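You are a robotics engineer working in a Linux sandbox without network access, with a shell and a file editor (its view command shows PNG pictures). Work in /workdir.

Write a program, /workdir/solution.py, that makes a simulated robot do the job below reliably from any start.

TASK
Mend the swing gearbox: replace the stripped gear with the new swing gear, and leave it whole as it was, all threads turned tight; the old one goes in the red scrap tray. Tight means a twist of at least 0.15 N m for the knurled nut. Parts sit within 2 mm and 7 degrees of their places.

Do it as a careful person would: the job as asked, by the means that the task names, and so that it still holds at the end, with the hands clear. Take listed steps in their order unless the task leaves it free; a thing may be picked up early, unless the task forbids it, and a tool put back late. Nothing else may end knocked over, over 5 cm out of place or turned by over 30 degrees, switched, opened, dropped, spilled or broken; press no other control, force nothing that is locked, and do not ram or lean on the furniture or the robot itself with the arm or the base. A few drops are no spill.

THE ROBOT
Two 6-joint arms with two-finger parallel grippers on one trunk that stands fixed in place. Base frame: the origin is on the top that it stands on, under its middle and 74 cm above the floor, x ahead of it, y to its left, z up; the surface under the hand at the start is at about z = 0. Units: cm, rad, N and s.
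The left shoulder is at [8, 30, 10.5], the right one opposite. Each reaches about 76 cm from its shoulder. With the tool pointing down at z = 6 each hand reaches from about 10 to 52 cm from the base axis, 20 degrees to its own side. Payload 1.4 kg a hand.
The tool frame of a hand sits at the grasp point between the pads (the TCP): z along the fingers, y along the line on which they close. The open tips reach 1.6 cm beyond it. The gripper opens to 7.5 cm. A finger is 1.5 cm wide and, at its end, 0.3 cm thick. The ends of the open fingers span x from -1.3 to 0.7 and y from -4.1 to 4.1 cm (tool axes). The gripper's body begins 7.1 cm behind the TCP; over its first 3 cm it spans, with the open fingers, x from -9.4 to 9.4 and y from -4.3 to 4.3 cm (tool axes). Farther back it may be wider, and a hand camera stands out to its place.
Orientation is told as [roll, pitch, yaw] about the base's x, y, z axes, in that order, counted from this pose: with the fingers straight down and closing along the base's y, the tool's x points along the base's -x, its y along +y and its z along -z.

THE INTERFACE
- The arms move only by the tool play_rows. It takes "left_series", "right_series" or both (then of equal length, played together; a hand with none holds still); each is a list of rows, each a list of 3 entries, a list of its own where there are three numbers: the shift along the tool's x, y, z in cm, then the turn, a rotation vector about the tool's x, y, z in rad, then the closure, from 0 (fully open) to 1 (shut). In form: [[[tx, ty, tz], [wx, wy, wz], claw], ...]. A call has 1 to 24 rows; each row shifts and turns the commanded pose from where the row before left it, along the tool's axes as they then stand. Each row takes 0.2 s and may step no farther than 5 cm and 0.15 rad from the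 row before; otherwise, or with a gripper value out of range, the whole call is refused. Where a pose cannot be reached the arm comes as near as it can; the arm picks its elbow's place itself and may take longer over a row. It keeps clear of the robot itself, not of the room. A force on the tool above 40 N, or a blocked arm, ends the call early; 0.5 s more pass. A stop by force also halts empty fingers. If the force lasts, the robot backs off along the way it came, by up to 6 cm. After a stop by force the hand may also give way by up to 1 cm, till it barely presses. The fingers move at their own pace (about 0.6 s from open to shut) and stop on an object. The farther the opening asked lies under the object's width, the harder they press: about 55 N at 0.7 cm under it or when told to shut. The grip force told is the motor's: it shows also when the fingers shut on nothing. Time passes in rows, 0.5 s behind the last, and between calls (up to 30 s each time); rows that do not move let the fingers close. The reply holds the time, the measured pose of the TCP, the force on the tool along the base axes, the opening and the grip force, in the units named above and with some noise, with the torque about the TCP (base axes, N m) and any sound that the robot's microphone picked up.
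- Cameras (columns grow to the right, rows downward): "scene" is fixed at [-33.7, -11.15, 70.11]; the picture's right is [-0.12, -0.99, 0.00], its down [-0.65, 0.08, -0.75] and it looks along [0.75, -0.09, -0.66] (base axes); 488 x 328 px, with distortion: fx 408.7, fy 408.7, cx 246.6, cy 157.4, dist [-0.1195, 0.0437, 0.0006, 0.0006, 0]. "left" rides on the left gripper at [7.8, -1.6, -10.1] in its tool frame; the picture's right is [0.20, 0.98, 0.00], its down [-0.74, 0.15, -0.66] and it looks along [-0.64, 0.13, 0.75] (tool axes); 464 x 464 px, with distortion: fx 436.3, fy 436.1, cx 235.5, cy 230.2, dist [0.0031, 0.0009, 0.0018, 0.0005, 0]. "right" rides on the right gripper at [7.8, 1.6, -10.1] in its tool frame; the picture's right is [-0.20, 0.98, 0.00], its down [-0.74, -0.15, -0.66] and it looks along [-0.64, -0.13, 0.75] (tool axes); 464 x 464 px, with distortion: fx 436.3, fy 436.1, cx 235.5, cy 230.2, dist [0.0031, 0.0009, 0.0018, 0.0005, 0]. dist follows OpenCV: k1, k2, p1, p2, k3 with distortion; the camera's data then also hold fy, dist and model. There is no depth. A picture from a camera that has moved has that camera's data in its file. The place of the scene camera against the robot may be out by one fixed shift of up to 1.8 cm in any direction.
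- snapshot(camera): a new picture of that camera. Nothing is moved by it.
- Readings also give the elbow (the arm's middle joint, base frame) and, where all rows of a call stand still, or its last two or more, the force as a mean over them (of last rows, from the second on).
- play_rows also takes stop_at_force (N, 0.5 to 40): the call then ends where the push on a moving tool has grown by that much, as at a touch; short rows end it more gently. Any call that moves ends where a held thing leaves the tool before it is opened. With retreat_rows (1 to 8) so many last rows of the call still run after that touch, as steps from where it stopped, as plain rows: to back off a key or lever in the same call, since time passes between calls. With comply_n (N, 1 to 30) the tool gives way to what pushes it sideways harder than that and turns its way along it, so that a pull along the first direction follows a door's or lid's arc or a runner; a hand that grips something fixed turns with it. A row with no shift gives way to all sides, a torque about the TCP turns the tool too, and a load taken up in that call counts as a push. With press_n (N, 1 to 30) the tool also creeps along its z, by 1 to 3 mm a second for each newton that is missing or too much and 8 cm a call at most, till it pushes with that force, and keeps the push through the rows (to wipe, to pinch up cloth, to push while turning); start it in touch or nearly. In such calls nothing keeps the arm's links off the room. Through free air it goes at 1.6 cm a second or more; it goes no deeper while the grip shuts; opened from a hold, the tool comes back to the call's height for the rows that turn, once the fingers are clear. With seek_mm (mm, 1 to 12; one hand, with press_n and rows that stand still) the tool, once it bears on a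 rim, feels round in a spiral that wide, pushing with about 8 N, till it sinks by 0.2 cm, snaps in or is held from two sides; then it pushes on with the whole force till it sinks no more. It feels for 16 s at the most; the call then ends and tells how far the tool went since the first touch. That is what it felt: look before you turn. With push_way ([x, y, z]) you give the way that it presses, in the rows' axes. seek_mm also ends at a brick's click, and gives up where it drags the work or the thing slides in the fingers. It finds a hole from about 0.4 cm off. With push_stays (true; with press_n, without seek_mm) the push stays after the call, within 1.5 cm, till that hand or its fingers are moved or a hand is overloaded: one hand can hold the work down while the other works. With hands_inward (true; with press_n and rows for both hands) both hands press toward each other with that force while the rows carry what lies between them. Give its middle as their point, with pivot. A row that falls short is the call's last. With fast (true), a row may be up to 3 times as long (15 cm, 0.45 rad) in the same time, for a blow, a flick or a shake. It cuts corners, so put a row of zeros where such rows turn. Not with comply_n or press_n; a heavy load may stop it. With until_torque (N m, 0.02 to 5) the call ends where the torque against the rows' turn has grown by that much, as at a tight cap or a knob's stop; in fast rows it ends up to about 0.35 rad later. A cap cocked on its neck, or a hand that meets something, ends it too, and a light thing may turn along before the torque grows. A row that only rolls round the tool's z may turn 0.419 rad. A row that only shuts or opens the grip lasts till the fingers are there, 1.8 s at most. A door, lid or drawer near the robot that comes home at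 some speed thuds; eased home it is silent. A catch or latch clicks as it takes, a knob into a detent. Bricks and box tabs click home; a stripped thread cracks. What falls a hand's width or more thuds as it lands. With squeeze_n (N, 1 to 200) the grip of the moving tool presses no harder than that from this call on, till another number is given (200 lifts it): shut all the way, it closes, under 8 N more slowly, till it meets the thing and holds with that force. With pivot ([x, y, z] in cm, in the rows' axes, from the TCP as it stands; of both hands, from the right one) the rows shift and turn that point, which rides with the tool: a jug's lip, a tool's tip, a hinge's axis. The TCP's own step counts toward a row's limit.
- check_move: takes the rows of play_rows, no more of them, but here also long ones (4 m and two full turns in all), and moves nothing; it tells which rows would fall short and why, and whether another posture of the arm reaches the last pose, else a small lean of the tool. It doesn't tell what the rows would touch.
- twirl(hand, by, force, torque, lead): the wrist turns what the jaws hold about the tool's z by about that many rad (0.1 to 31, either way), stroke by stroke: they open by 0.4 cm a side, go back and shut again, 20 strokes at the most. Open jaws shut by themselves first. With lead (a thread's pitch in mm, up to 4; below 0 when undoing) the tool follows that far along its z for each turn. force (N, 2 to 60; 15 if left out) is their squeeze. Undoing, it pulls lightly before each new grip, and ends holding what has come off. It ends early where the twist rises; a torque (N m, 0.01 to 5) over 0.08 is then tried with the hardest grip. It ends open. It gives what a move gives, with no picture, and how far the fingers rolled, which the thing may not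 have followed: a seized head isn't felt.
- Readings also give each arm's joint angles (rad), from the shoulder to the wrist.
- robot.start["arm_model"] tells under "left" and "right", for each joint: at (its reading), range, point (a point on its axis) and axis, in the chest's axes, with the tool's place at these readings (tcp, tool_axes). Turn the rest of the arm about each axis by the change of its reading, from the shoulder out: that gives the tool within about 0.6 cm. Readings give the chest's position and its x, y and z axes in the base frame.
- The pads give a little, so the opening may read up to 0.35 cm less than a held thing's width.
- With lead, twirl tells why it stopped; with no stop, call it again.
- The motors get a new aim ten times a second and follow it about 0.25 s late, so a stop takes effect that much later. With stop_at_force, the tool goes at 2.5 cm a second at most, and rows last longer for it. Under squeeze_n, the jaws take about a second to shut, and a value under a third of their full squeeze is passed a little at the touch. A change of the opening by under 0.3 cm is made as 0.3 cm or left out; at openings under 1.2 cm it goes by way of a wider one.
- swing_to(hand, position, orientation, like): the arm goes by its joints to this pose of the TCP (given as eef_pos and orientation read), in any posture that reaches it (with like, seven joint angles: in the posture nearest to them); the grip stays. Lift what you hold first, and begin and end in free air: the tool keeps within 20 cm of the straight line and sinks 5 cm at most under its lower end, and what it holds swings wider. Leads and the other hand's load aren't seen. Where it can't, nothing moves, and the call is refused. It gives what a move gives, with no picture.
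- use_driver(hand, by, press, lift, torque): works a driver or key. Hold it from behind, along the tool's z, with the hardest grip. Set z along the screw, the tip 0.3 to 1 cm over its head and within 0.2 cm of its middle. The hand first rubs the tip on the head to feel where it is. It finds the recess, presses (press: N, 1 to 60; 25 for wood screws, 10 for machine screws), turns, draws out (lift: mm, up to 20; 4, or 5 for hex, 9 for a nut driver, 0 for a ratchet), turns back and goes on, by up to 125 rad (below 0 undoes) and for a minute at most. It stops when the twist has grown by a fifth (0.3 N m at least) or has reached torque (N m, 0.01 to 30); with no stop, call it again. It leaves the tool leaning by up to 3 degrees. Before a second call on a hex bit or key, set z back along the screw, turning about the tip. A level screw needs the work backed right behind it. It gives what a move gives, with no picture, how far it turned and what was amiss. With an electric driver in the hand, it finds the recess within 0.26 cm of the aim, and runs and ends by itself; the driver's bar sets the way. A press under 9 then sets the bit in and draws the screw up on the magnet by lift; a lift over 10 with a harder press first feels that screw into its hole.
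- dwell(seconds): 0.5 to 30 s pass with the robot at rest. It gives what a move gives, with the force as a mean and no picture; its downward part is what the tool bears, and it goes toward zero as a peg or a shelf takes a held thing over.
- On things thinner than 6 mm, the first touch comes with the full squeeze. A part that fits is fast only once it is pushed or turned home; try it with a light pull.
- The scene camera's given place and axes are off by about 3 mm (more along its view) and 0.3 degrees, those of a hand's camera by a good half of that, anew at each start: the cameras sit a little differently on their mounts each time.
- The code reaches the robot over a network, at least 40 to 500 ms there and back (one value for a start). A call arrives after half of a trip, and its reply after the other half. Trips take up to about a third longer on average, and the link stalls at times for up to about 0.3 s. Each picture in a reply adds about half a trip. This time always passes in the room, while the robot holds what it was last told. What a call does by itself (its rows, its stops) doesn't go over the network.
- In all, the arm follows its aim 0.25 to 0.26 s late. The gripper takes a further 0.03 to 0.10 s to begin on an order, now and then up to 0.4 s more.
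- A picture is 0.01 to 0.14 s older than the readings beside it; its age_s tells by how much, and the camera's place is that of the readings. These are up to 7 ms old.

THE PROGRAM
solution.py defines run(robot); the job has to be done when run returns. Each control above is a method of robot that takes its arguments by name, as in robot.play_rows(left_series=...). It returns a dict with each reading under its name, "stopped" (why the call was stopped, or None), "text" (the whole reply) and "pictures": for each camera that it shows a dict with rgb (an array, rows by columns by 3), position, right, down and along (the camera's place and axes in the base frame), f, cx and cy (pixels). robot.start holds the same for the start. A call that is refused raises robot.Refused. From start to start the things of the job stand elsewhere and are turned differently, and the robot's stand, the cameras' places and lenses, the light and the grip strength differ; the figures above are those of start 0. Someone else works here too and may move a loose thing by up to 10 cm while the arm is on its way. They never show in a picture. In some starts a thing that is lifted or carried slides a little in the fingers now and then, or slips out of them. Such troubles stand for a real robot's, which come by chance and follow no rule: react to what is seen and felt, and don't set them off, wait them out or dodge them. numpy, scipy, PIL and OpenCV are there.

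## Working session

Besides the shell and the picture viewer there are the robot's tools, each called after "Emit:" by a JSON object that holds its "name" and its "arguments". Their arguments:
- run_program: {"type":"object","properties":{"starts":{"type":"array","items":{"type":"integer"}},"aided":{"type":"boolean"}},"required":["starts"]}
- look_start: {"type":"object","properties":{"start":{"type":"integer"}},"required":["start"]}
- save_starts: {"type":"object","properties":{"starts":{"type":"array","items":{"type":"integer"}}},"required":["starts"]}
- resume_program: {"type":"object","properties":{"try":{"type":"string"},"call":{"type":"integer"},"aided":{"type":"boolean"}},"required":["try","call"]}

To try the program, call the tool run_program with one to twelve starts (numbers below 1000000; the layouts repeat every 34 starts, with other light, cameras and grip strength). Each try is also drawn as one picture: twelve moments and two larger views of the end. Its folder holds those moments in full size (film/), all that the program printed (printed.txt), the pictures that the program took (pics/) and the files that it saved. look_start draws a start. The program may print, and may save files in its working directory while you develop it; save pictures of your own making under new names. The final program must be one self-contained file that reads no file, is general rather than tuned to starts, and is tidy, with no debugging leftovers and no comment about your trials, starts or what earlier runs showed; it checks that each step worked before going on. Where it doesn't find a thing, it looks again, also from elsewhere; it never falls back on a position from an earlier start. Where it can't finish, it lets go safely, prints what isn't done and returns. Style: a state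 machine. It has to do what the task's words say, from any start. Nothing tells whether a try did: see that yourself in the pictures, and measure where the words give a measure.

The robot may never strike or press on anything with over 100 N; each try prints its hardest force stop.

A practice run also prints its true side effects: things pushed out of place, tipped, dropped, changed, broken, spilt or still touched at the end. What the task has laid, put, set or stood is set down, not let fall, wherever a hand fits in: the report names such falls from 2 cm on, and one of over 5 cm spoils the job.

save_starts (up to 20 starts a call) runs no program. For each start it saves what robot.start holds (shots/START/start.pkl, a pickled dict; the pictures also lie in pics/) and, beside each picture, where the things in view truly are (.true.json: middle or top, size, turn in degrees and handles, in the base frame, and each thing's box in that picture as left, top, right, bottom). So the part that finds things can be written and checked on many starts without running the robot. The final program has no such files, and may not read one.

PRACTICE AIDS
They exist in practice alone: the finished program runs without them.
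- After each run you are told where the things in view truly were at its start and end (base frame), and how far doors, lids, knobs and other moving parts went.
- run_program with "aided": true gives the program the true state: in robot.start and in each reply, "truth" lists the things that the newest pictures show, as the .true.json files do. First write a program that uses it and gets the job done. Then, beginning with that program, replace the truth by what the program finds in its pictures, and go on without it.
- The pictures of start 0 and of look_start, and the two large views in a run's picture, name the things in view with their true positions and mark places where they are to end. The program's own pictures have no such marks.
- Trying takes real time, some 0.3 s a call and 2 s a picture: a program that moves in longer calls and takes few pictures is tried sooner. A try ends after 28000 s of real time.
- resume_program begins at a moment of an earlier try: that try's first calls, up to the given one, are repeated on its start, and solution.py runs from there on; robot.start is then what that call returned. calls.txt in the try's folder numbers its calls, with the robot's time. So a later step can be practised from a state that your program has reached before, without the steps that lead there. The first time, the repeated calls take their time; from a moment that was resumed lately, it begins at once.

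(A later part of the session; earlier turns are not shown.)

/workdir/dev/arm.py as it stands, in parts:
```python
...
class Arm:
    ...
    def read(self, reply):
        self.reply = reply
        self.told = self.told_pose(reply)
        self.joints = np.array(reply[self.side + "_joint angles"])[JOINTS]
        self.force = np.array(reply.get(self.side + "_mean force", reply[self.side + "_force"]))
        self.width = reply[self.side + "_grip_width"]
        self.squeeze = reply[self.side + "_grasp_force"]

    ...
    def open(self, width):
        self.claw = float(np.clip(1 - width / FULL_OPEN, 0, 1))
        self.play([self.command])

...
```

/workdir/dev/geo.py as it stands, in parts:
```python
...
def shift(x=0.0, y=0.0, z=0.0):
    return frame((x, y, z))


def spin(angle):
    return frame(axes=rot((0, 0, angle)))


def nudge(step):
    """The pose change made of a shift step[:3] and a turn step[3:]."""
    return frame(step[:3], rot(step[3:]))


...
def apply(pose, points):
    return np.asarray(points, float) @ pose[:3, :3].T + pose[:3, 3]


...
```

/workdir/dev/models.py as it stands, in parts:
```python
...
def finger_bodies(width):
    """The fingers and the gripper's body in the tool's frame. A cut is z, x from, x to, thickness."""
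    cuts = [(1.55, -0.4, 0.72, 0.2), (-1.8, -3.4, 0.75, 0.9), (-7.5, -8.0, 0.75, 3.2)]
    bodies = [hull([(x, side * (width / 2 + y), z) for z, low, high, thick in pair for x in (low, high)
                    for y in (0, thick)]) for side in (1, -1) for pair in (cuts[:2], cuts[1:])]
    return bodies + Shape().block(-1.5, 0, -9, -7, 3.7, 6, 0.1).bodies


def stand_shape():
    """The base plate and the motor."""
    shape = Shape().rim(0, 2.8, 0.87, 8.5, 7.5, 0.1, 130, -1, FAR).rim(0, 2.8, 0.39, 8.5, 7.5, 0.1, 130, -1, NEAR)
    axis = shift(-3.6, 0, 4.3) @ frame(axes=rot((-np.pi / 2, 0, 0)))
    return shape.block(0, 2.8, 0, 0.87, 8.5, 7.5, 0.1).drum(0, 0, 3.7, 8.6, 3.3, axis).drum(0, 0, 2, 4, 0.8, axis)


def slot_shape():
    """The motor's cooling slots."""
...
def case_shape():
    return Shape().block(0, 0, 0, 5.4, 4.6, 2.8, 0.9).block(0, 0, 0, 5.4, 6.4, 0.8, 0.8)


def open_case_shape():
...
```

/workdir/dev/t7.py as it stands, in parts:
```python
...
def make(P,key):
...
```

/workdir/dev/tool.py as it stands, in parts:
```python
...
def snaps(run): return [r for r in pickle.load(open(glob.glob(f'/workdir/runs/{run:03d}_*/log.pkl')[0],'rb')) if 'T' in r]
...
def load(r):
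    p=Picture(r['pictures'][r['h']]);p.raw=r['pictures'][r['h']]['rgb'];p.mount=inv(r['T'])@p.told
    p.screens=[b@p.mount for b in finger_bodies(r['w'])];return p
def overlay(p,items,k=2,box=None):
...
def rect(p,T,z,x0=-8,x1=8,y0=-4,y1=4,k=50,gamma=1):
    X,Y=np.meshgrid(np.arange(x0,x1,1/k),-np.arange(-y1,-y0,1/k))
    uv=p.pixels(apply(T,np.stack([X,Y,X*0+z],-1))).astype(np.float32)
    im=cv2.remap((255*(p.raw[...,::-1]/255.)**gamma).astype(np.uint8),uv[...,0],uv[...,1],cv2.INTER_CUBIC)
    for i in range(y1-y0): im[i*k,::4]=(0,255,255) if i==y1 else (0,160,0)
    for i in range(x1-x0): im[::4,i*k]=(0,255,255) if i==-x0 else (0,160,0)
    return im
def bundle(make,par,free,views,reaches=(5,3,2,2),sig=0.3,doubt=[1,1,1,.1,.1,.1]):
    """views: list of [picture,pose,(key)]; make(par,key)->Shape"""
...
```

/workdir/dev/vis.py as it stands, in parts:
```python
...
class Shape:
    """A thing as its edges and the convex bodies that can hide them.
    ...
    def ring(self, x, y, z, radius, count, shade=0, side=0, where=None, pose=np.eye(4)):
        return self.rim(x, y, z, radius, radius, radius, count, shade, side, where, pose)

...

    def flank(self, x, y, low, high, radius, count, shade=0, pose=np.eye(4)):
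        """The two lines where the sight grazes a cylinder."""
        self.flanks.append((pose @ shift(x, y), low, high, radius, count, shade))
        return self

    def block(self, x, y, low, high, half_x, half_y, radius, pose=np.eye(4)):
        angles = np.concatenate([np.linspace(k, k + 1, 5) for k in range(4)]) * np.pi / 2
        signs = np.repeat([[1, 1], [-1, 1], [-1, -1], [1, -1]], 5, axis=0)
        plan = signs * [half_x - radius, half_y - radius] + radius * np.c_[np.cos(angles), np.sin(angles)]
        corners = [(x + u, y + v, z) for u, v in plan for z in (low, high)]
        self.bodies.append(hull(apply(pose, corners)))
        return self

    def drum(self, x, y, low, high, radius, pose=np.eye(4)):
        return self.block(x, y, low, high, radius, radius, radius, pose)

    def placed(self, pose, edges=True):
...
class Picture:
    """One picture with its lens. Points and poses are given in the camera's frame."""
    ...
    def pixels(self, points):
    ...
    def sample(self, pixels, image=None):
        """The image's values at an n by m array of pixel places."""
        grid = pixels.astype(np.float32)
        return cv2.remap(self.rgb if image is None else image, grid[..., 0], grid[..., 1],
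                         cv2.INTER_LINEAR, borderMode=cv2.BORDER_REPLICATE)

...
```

View /workdir/tmp/a.png

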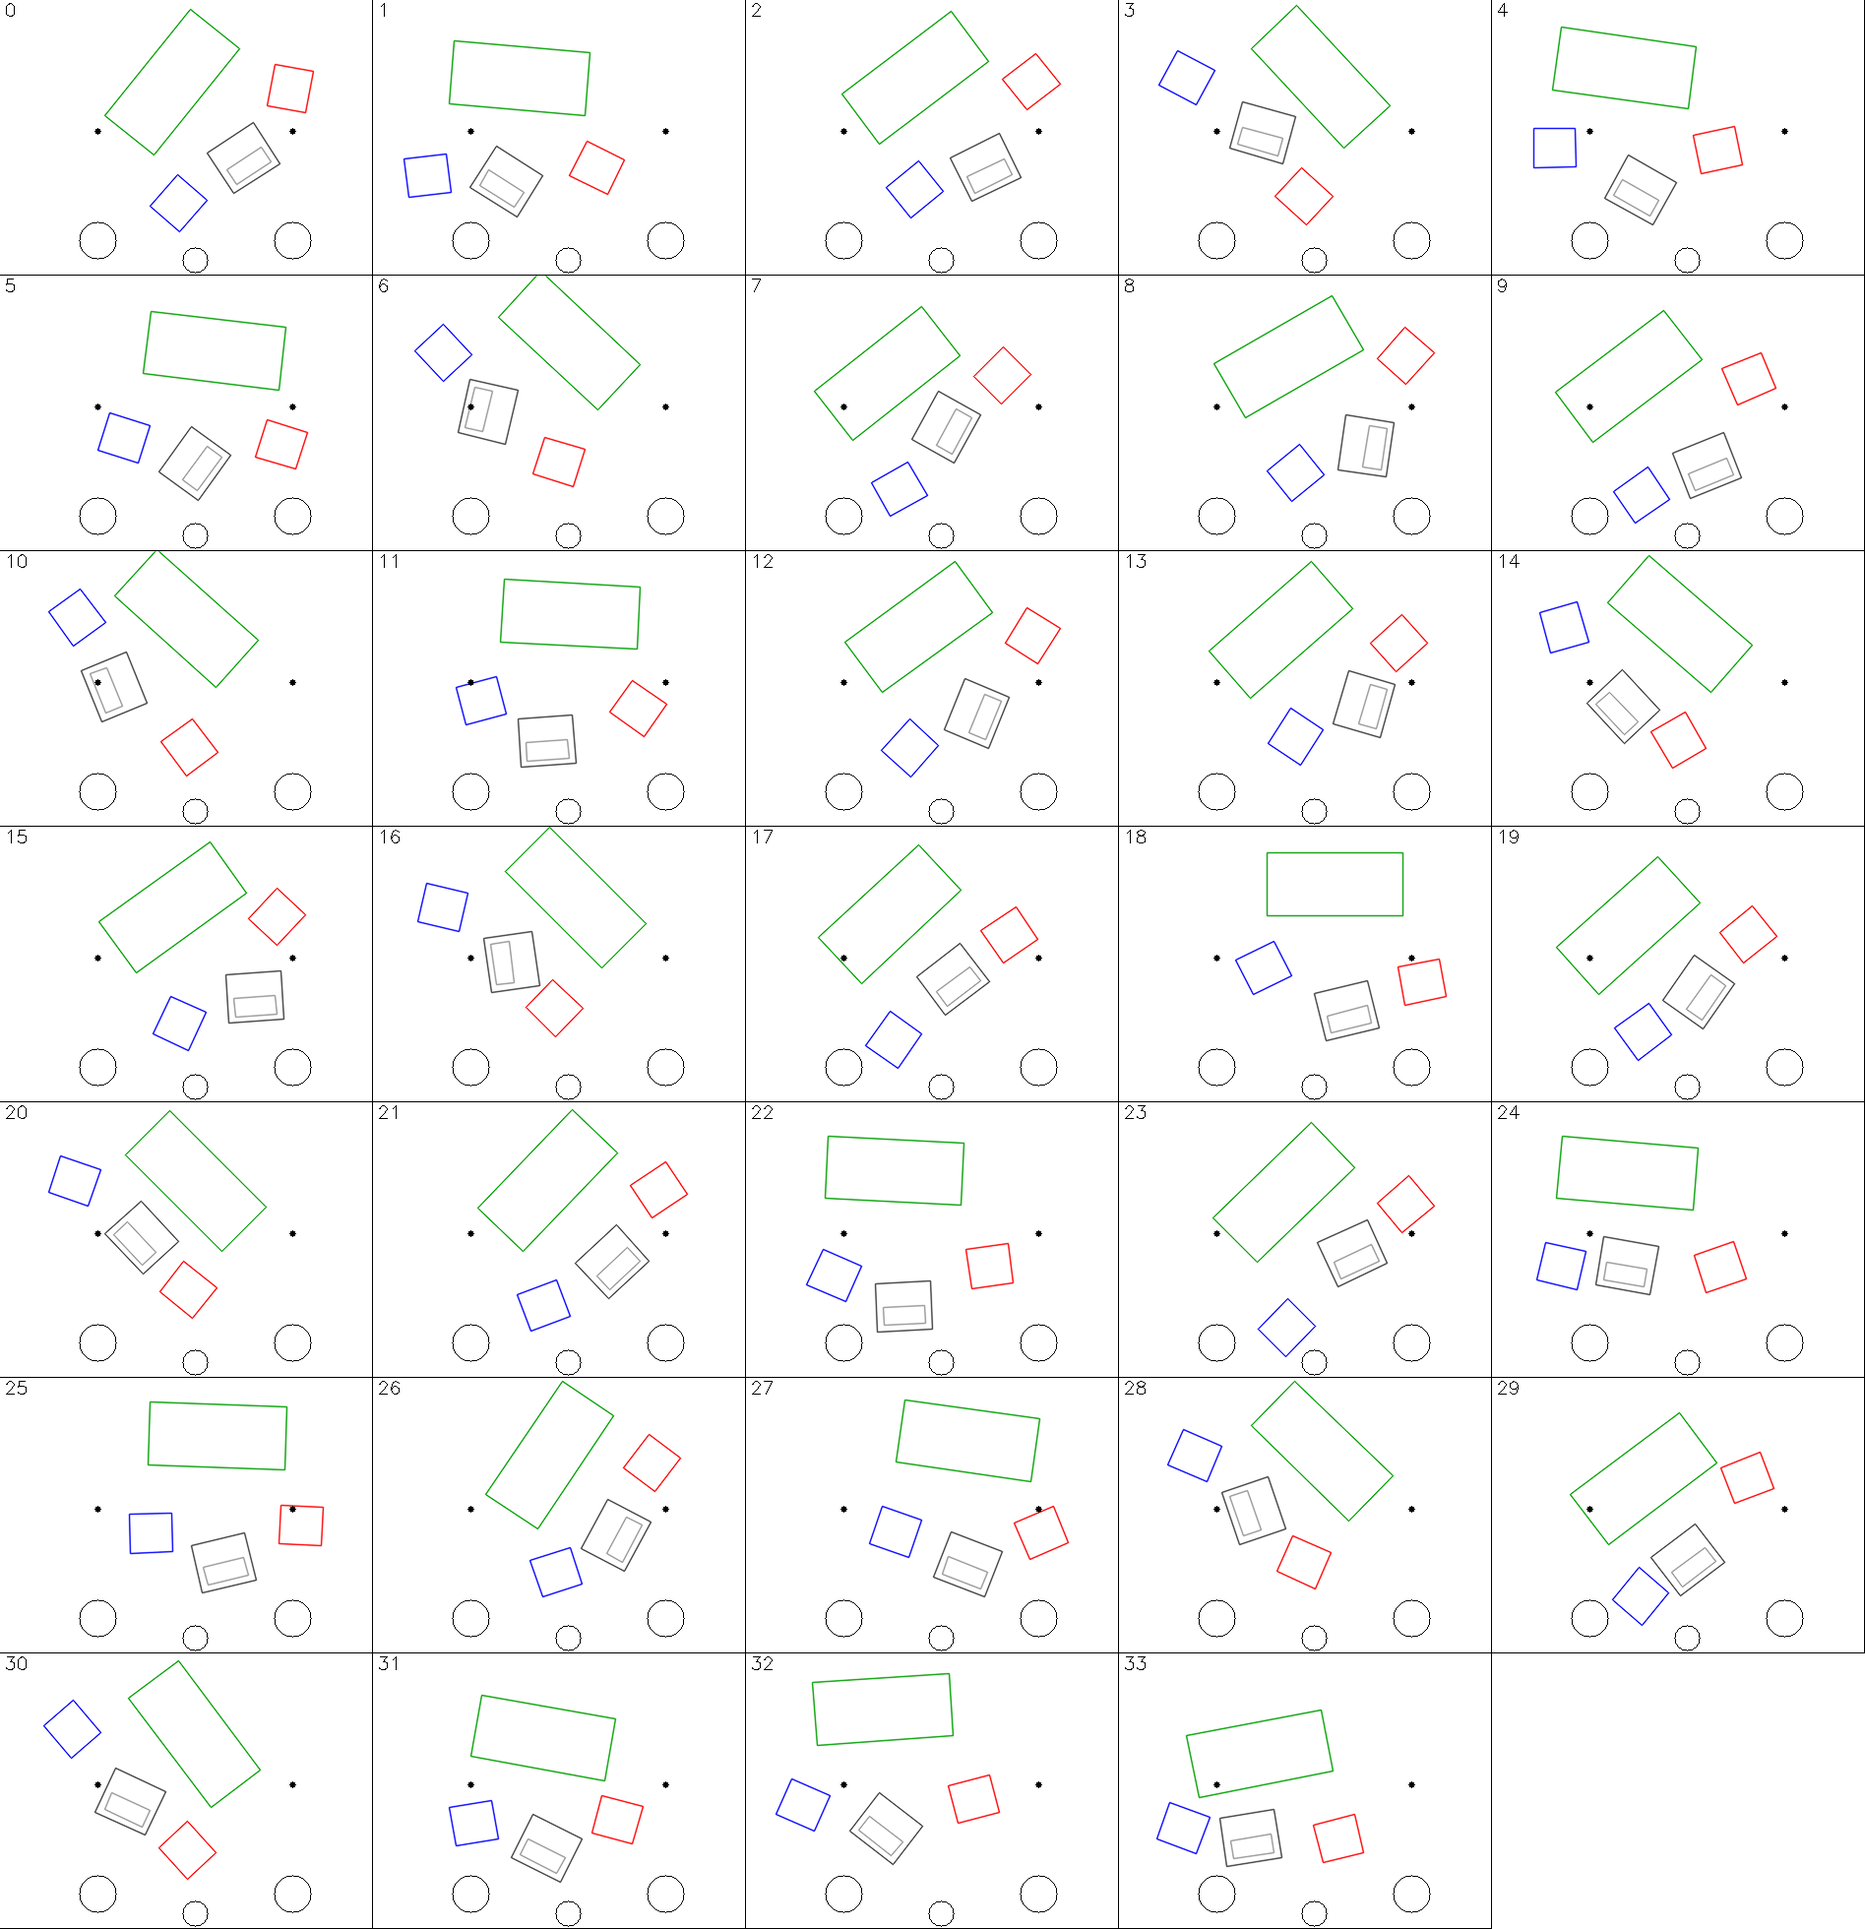

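```bash
cd /workdir && python3 - <<'EOF'
s=open('dev/vis.py').read()
s=s.replace('''    def flank(self''','''    def teeth(self, z, count, radius):
        """The top outline of a ring of teeth of module 1 mm: each tooth's flanks and tip."""
        points, ways = [], []
        for middle in np.arange(count) * 2 * np.pi / count:
            for place, way in (((radius, -0.078, z), (0.94, 0.34, 0)), ((radius + 0.1, 0, z), (0, 1, 0)),
                               ((radius, 0.078, z), (-0.94, 0.34, 0))):
                points.append(apply(spin(middle), place))
                ways.append(apply(spin(middle), way))
        self.edges.append((np.array(points), np.array(ways), 0, np.zeros(3)))
        return self

    def flank(self''')
open('dev/vis.py','w').write(s)
EOF
cat > dev/t10.py <<'EOF'
from tool import *
import models as M
def ld(r):
    p=Picture(r['pictures'][r['h']]);p.raw=r['pictures'][r['h']]['rgb'];p.pose=r['pose'];p.screens=[b@r['mount'] for b in M.finger_bodies(r['w'])];return p
S11=snaps(11);S12=snaps(12)
par,fits=pickle.load(open('/workdir/tmp/open.pkl','rb'))
R=[S11[k] for k in(11,12,13,14,15,16,17,18)]+[S12[k] for k in(0,1,2)]+[S12[k] for k in range(15,23)]
if __name__=='__main__':
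  ims=[]
  for i,x,z in [(4,-1.4,4.6),(4,-1.4,4.8),(0,-1.4,4.6),(0,-1.4,4.8),(11,1.6,3.6),(11,1.6,3.8),(16,1.6,3.6),(16,1.6,3.8)]:
    p=ld(R[i]);T=fits[i][0]@shift(x,0,0)
    im=rect(p,T,z,-3,3,-3,3,75,0.6)
    cv2.circle(im,(225,225),int(75*(1.7 if x<0 else 2.2)),(0,0,255));ims.append(im)
  cv2.imwrite('/workdir/tmp/a.png',np.vstack([np.hstack(ims[:4]),np.hstack(ims[4:])]))
EOF
cd dev && python3 t10.py
```

```text
(no output)
```

View /workdir/tmp/a.png

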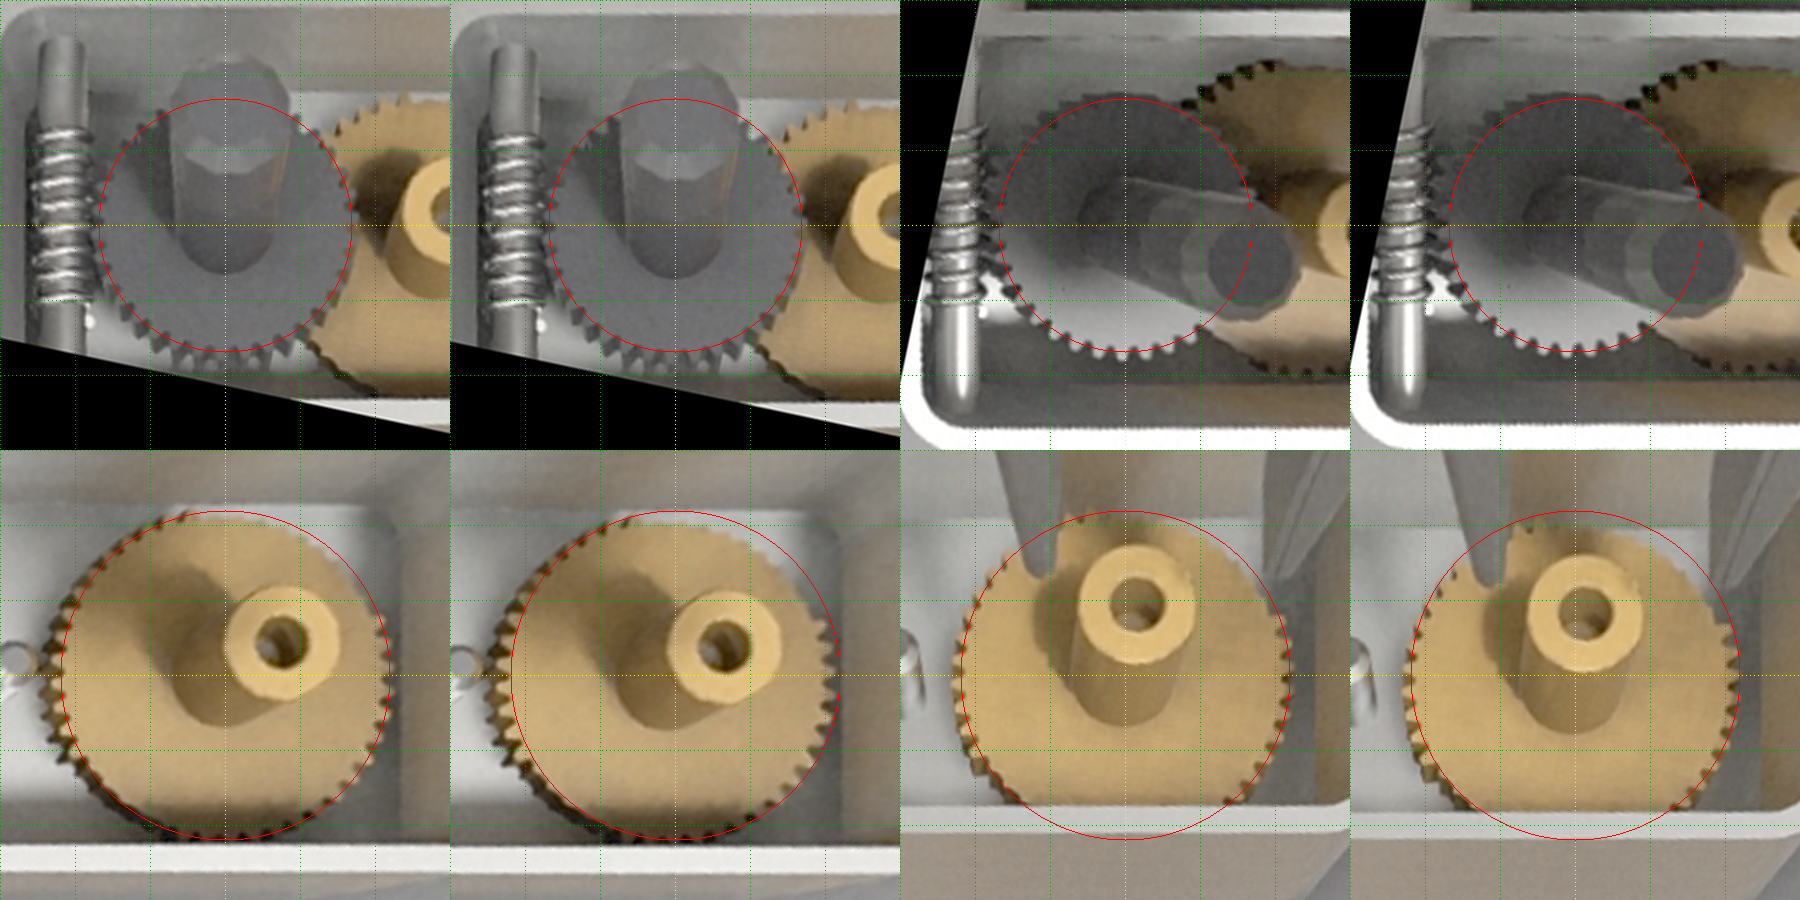

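```bash
cd /workdir/dev && cat > t11.py <<'EOF'
from t10 import *
# teeth count by Fourier along the pitch circle
for i,x,z,rs in [(4,-1.4,4.65,(1.55,1.6)),(0,-1.4,4.65,(1.55,1.6)),(10,-1.4,4.65,(1.55,1.6)),(11,1.6,3.6,(2.05,2.1)),(16,1.6,3.6,(2.05,2.1))]:
    p=ld(R[i]);T=fits[i][0]@shift(x,0,0);a=np.arange(720)*np.pi/360
    v=np.mean([p.sample(p.pixels(apply(T,np.c_[r*np.cos(a),r*np.sin(a),a*0+z]))[None])[0].mean(1) for r in rs],0)
    from scipy.ndimage import gaussian_filter1d as g
    v=v-g(v,12,mode='wrap');f=abs(np.fft.rfft(v*abs(g(v*v,20,mode='wrap'))**0));k=np.argsort(-f[20:60])[:4]+20;print(i,k,f[k].round())
EOF
python3 t11.py
```

```text
4 [35 38 32 22] [425. 409. 393. 347.]
0 [34 33 35 28] [1378. 1010.  943.  542.]
10 [28 29 32 33] [725. 680. 637. 519.]
11 [42 41 44 43] [945. 909. 857. 741.]
16 [44 20 41 42] [1033.  976.  868.  718.]
```

```bash
cd /workdir/dev && cat > t11.py <<'EOF'
from t10 import *
def gear(P,key=0):
    s=Shape().teeth(P['z'],int(P['n']),P['r']).ring(0,0,P['top'],P['hr'],24).ring(0,0,P['top'],P['br'],12,-1).flank(0,0,0.7,2.1,P['hr'],5)
    return s.drum(0,0,0,2.1,0.7)
def wheel(P,key=0):
    s=Shape().teeth(P['z'],int(P['n']),P['r']).ring(0,0,P['top'],P['hr'],20,0,FAR).ring(0,0,P['top2'],P['tr'],16).flank(0,0,1.7,4.9,P['hr'],12).ring(0,0,P['z'],P['hr'],16,0,NEAR)
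    return s.drum(0,0,0,4.9,0.64)
def phase_fit(p,sh,E,n,doubt,tries=1,spread=0):
    best=[];rng=np.random.default_rng(0)
    for t in range(tries):
      for ph in np.arange(4)/4*2*np.pi/n:
        best.append(p.fit(sh,E@shift(*(rng.normal(size=3)*spread*(t>0)))@spin(ph),E,doubt,(3,2,2)))
    return max(best,key=lambda b:b[1])
if __name__=='__main__':
  walls=M.open_case_shape().bodies
  for n in(40,41,42,43,44):
    P=dict(z=0.6,n=n,r=2.1,top=2.2,hr=.7,br=.31);out=[]
    for i in(11,12,13,14,16):
        p=ld(R[i]);p.screens=p.screens+[b@inv(fits[i][0]) for b in walls]
        out.append(phase_fit(p,gear(P),fits[i][0]@shift(1.6,0,3),n,[.1,.1,.02,.01,.01,1],3,0.04)[1])
    print(n,np.array(out))
  for n in(30,31,32,33,34):
    P=dict(z=1.65,n=n,r=1.6,top=5.0,hr=.65,top2=5.2,tr=.45);out=[]
    for i in(0,3,4,8,9,10):
        p=ld(R[i]);p.screens=p.screens+[b@inv(fits[i][0]) for b in walls]
        out.append(phase_fit(p,wheel(P),fits[i][0]@shift(-1.4,0,3),n,[.1,.1,.05,.01,.01,1],3,0.04)[1])
    print(n,np.array(out))
EOF
python3 t11.py
```

```text
40 [0.54  0.647 0.58  0.533 0.561]
41 [0.544 0.637 0.578 0.522 0.599]
42 [0.553 0.647 0.557 0.534 0.567]
43 [0.611 0.659 0.591 0.608 0.581]
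44 [0.637 0.704 0.626 0.605 0.621]
30 [0.451 0.39  0.389 0.432 0.472 0.49 ]
31 [0.453 0.393 0.386 0.428 0.461 0.476]
32 [0.435 0.385 0.382 0.433 0.484 0.48 ]
33 [0.449 0.444 0.405 0.461 0.488 0.497]
34 [0.466 0.404 0.425 0.477 0.512 0.503]
```

```bash
cd /workdir/dev && cat > t12.py <<'EOF'
from t11 import *
walls=M.open_case_shape().bodies
for n in(44,45,46):
    P=dict(z=0.6,n=n,r=2.1,top=2.2,hr=.7,br=.31);out=[]
    for i in(11,12,13,14,16):
        p=ld(R[i]);p.screens=p.screens+[b@inv(fits[i][0]) for b in walls]
        out.append(phase_fit(p,gear(P),fits[i][0]@shift(1.6,0,3),n,[.1,.1,.02,.01,.01,1],3,0.04)[1])
    print(n,np.array(out))
for n in(34,35,36):
    P=dict(z=1.65,n=n,r=1.6,top=5.0,hr=.65,top2=5.2,tr=.45);out=[]
    for i in(0,3,4,8,9,10):
        p=ld(R[i]);p.screens=p.screens+[b@inv(fits[i][0]) for b in walls]
        out.append(phase_fit(p,wheel(P),fits[i][0]@shift(-1.4,0,3),n,[.1,.1,.05,.01,.01,1],3,0.04)[1])
    print(n,np.array(out))
ims=[]
for make,P,x,n,idx,held,free in[(gear,dict(z=0.6,n=44,r=2.1,top=2.2,hr=.7,br=.31),1.6,44,(11,12,13,14,15,16,17,18),(24,25,26,27),['z','r','top','hr','br']),(wheel,dict(z=1.65,n=34,r=1.6,top=5.0,hr=.65,top2=5.2,tr=.45),-1.4,34,(0,3,4,6,8,9,10),(4,5,6,7,8,9),['z','r','top','hr','top2','tr'])]:
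    views=[]
    for i in idx:
        p=ld(R[i]);p.screens=p.screens+[b@inv(fits[i][0]) for b in walls];E=fits[i][0]@shift(x,0,3)
        views.append([p,phase_fit(p,make(P),E,n,[.05,.05,.01,.005,.005,1],3,0.04)[0],0,E])
    P=bundle(make,P,free,views,(2,2,2),doubt=[.05,.05,.01,.005,.005,1])
    for v in views: print(gap(v[3],v[1])[:3],end='')
    print()
    r0=S12[23] if x>0 else S12[3];Gp=S12[21]['pose']@S12[21]['fit'] if x>0 else S12[2]['pose']@S12[2]['fit']
    E=inv(r0['pose'])@Gp@shift(x,0,3)
    for k in held:
        p=ld(S12[k]);T,s=phase_fit(p,make(P),E,n,[.2,.2,.2,.05,.05,1],6,0.06);H=S12[k]['mount']@T;print(k,'%.2f'%s,H[:3,3],np.degrees(H[:3,2]),'exp',(S12[k]['mount']@E)[:3,3])
    ims+=[overlay(p,[(make(P),T)],4,(135,60,335,260)),overlay(views[2][0],[(make(P),views[2][1])],4,(135,0,335,200))]
cv2.imwrite('/workdir/tmp/a.png',np.vstack([np.hstack(ims[:2]),np.hstack(ims[2:])]))
EOF
python3 t12.py
```

```text
44 [0.637 0.704 0.626 0.605 0.621]
45 [0.567 0.662 0.602 0.527 0.588]
46 [0.568 0.656 0.57  0.52  0.583]
34 [0.466 0.404 0.425 0.477 0.512 0.503]
35 [0.449 0.389 0.384 0.437 0.47  0.468]
36 [0.434 0.374 0.379 0.424 0.447 0.474]
z=0.560(+-0.03), r=2.169, top=2.138(+-0.03), hr=0.696, br=0.326
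share [0.733 0.783 0.74  0.706 0.669 0.74  0.72  0.715]
[-0.015  0.004 -0.001][-0.019  0.006 -0.   ][-0.03   0.006 -0.   ][-0.014 -0.005 -0.001][-0.017  0.002 -0.001][-0.026  0.009 -0.   ][-0.024  0.01  -0.   ][-0.022  0.011 -0.   ]
24 0.67 [-0.026 -0.018  2.311] [  0.347   0.231 -57.294] exp [-0.003 -0.056  2.399]
25 0.76 [-0.017 -0.017  2.301] [  0.305   0.317 -57.294] exp [-0.003 -0.056  2.399]
26 0.78 [-0.021 -0.016  2.303] [  0.377   0.233 -57.294] exp [-0.003 -0.056  2.399]
27 0.77 [-0.025 -0.015  2.31 ] [  0.366   0.19  -57.294] exp [-0.003 -0.056  2.399]
z=1.598(+-0.04), r=1.678, top=4.974(+-0.05), hr=0.660, top2=5.200(+-0.04), tr=0.447
share [0.504 0.62  0.649 0.6   0.723 0.74  0.767]
[ 0.006 -0.001 -0.   ][-0.    -0.002 -0.   ][-0.002  0.    -0.   ][-0.003 -0.002 -0.   ][-0.003 -0.004 -0.   ][-0.002 -0.001 -0.   ][ 0.002 -0.002 -0.   ]
4 0.80 [0.033 0.024 5.136] [ -0.008  -0.39  -57.294] exp [ 0.017 -0.043  5.177]
5 0.80 [0.031 0.023 5.136] [  0.047  -0.399 -57.294] exp [ 0.017 -0.043  5.177]
6 0.73 [0.018 0.018 5.164] [ -0.01   -0.394 -57.294] exp [ 0.017 -0.043  5.177]
7 0.70 [0.014 0.013 5.175] [ -0.122  -0.37  -57.294] exp [ 0.017 -0.043  5.177]
8 0.76 [0.021 0.01  5.172] [ -0.17   -0.289 -57.295] exp [ 0.017 -0.043  5.177]
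9 0.75 [0.02  0.003 5.168] [ -0.132  -0.166 -57.295] exp [ 0.017 -0.043  5.177]
```

View /workdir/tmp/a.png

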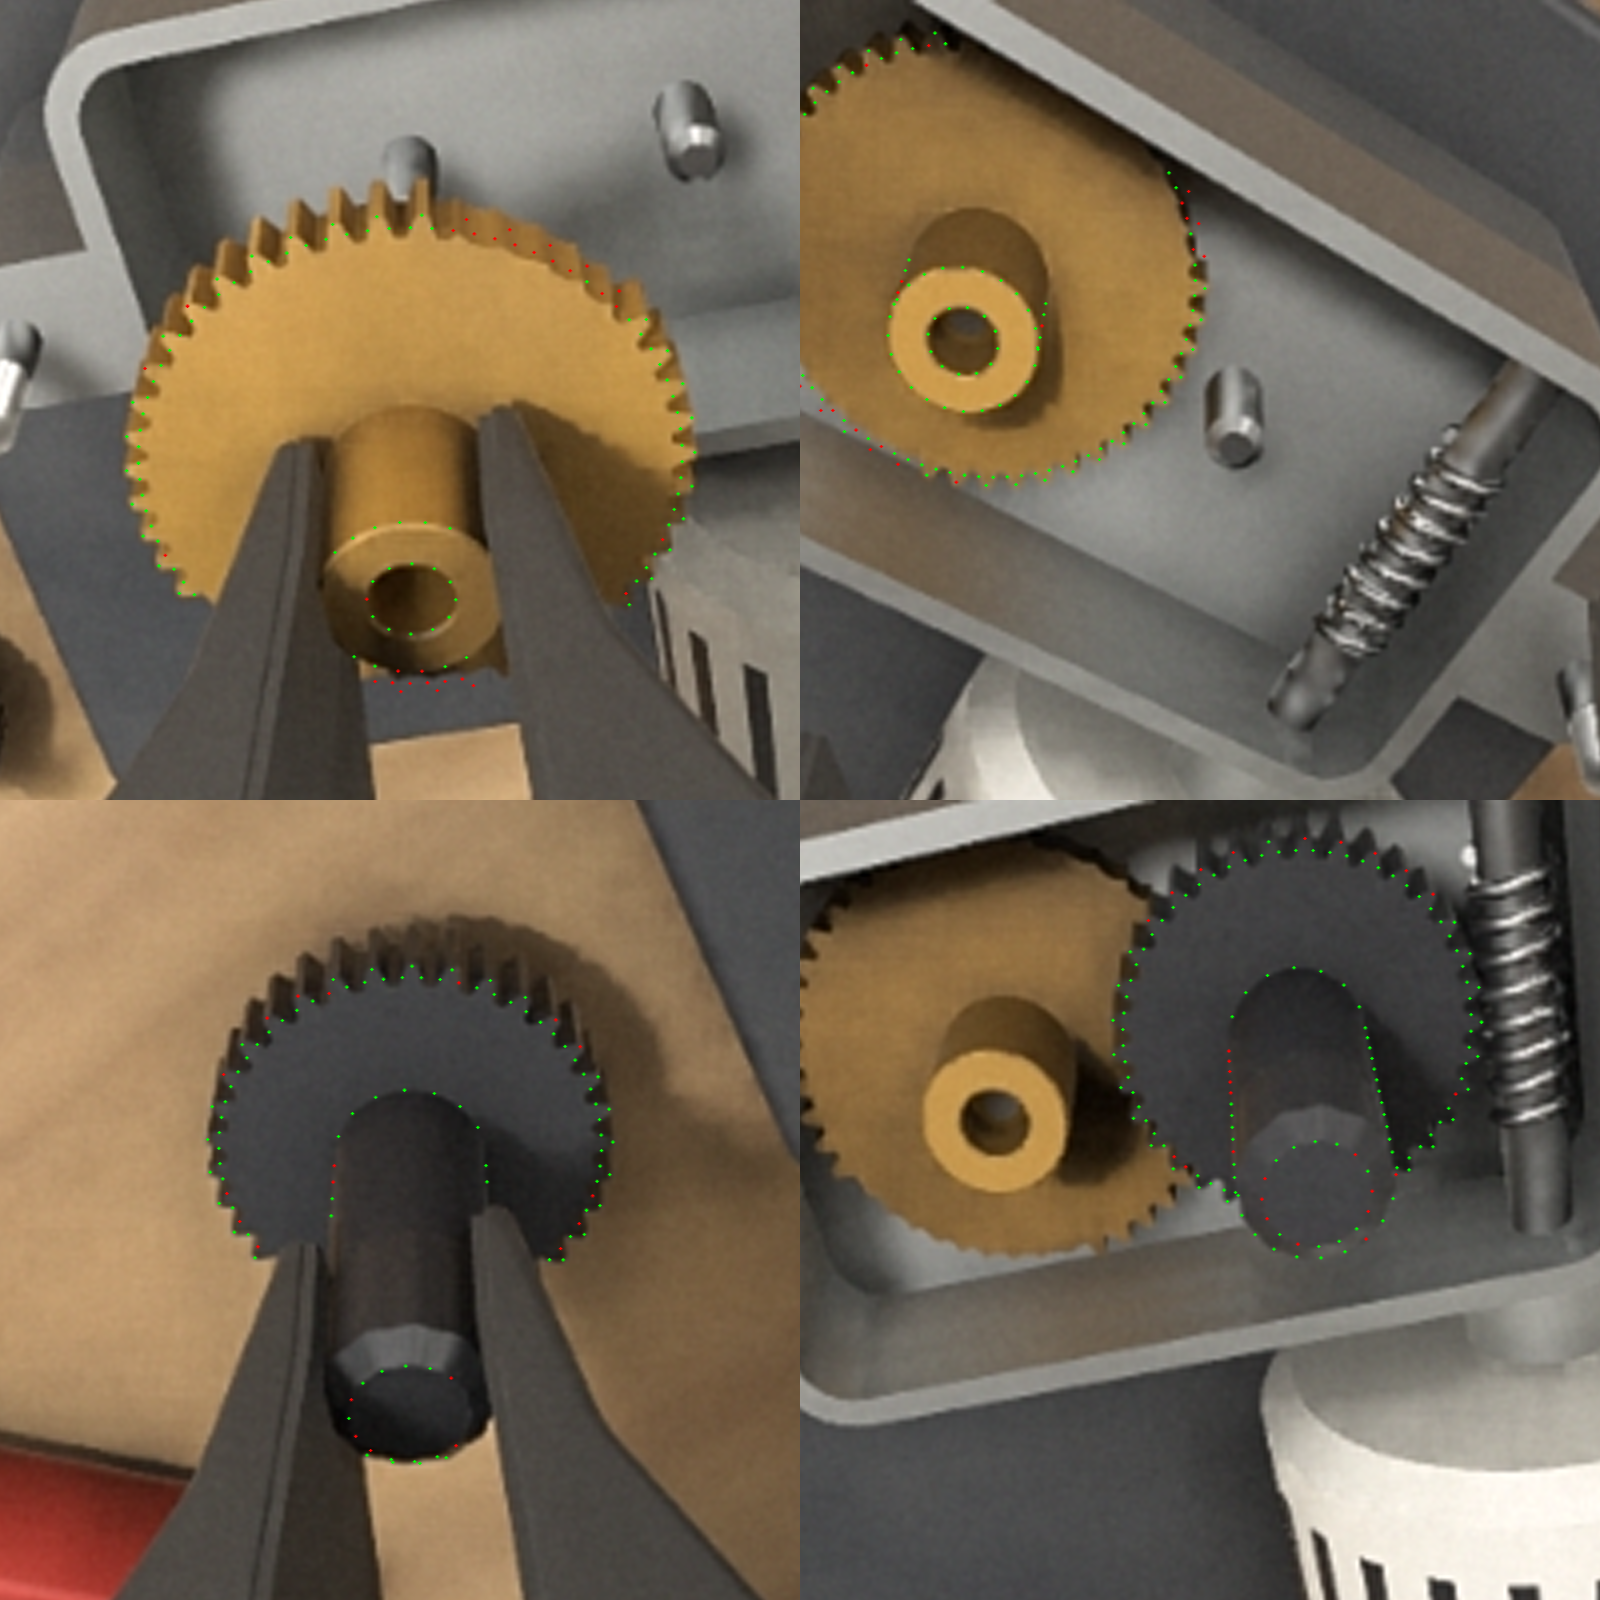

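```bash
cd /workdir/dev && cat > t13.py <<'EOF'
from t10 import *
S10=snaps(10);S9=snaps(9)
def cover(P,key=0):
    s=Shape();far=lambda p:abs(p[:,1])>1.0;ear=lambda p:abs(p[:,0])>4.8
    s.rim(0,0,P['t'],4.61,2.81,.92,120,1,FAR,far).rim(0,0,0.04,4.61,2.81,.92,120,1,NEAR,far)
    s.rim(0,0,P['t'],P['ex'],P['er'],P['er'],100,1,FAR,ear)
    s.ring(P['cx'],0,P['cz'],P['ci'],24,-1).ring(P['cx'],0,P['cz'],P['co'],28)
    if key==0:
        for x in(-1,1): s.ring(x*P['hx'],0,P['t'],P['hr'],10,-1)
    s.rim(P['fx'],0,P['fz'],P['fl'],P['fw'],0.02,24)
    s.block(0,0,0,.9,4.6,2.8,.9).block(0,0,0,.9,6.4,.8,.8).block(1.65,0,0,2.05,1.4,.2,.01).drum(-1.4,0,0,1.2,1.0)
    if key==1: s=Shape(s,Shape(M.stand_shape(),M.slot_shape(),M.case_shape()).placed(shift(z=-5.4))).drum(-1.4,0,0,2.8,.66).drum(5.6,0,0,1.9,.25).drum(-5.6,0,0,1.9,.25)
    return s
P=dict(t=.92,ex=6.42,er=.81,cx=-1.4,cz=1.3,ci=.75,co=1.05,hx=5.6,hr=.3,fx=1.65,fz=2.1,fl=1.4,fw=.2)
views=[]
for r in S11[:3]+[S10[9],S10[2],S10[3]]:
    p=ld(r);E=r['fit']@shift(z=5.4);views.append([p,E,1,E])
H=inv(S11[3]['pose'])@S11[2]['pose']@S11[2]['fit']@shift(z=5.4)
rng=np.random.default_rng(0)
for k in(5,6,7,8,9,10,11,12,13):
    r=S11[k];p=ld(r);E=H if k<7 else inv(r['pose'])@(S11[7]['pose']@H if k<9 else Cv)
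    T,s=max([p.fit(cover(P),E@nudge(rng.normal(size=6)*[.2,.2,.2,.02,.02,.02]*(j>0)),E,[.3,.3,.3,.1,.1,.1],(12,8,5,3)) for j in range(10)],key=lambda b:b[1]);Cv=r['pose']@T;views.append([p,T,0,T])
P=bundle(cover,P,list(P),views,(5,3,3,2,2),doubt=[.3,.3,.3,.05,.05,.05])
ims=[overlay(views[k][0],[(cover(P,views[k][2]),views[k][1])],2,(80,0,380,290)) for k in(1,6,9,10)]
def nut(P,key=0):
    return Shape().ring(0,0,1.4,P['r'],30).ring(0,0,1.4,P['br'],12).ring(0,0,P['low'],P['r'],30,0,NEAR).flank(0,0,.6,1.35,P['r'],4).drum(0,0,.6,1.38,1.1)
N=dict(r=1.12,br=.28,low=.55);views=[]
for r,x,z in[(S10[2],-5.6,6.3),(S10[3],-5.6,6.3),(S10[4],-5.6,6.3),(S10[5],-5.6,6.44),(S10[6],-5.6,6.58)]:
    p=ld(r);E=r['fit']@shift(x,0,z);views.append([p,p.fit(nut(N),E,E,[.03,.03,.1,.005,.005,.001],(5,3,2))[0],0,E])
for r,c in[(S10[0],(24.2,-28)),(S10[1],(24.2,-28))]+[(S11[k],c) for k in(0,1,11,12,13) for c in((24.2,-28),(21.1,-23.8))]:
    p=ld(r);E=inv(r['pose'])@shift(*c)
    T,s=max([p.fit(nut(N),E@shift(*rng.normal(size=2)*.5),E,[1,1,.1,.02,.02,.001],(9,6,4,3)) for j in range(20)],key=lambda b:b[1])
    if s>.5: views.append([p,T,0,T])
N=bundle(nut,N,list(N),views,(3,3,2,2),doubt=[.05,.05,.05,.01,.01,.001])
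def around(v):
    u=v[0].pixels(apply(v[1],[0,0,1]));im=overlay(v[0],[(nut(N),v[1])],4);im=cv2.copyMakeBorder(im,300,300,300,300,0);u=(u*4+300).astype(int);return im[u[1]-200:u[1]+200,u[0]-200:u[0]+200]
cv2.imwrite('/workdir/tmp/a.png',np.vstack([np.hstack(ims[:2]),np.hstack(ims[2:]),np.hstack([around(views[k]) for k in(2,5,8)])]))
EOF
python3 t13.py
```

```text
t=0.923, ex=6.443(+-0.02), er=0.809, cx=-1.406, cz=1.309(+-0.02), ci=0.729, co=1.039, hx=5.600(+-0.02), hr=0.292, fx=1.660(+-0.04), fz=2.143(+-0.03), fl=1.468(+-0.03), fw=0.171
share [0.897 0.847 0.788 0.902 0.763 0.795 0.773 0.762 0.937 0.957 0.93  0.941 0.895 0.874 0.869]
r=1.132, br=0.275, low=0.530(+-0.02)
share [0.77  0.742 0.649 0.71  0.761 0.808 0.805 0.917 0.881 0.933 0.882 0.907 0.904 0.902 0.897 0.907 0.897]
```

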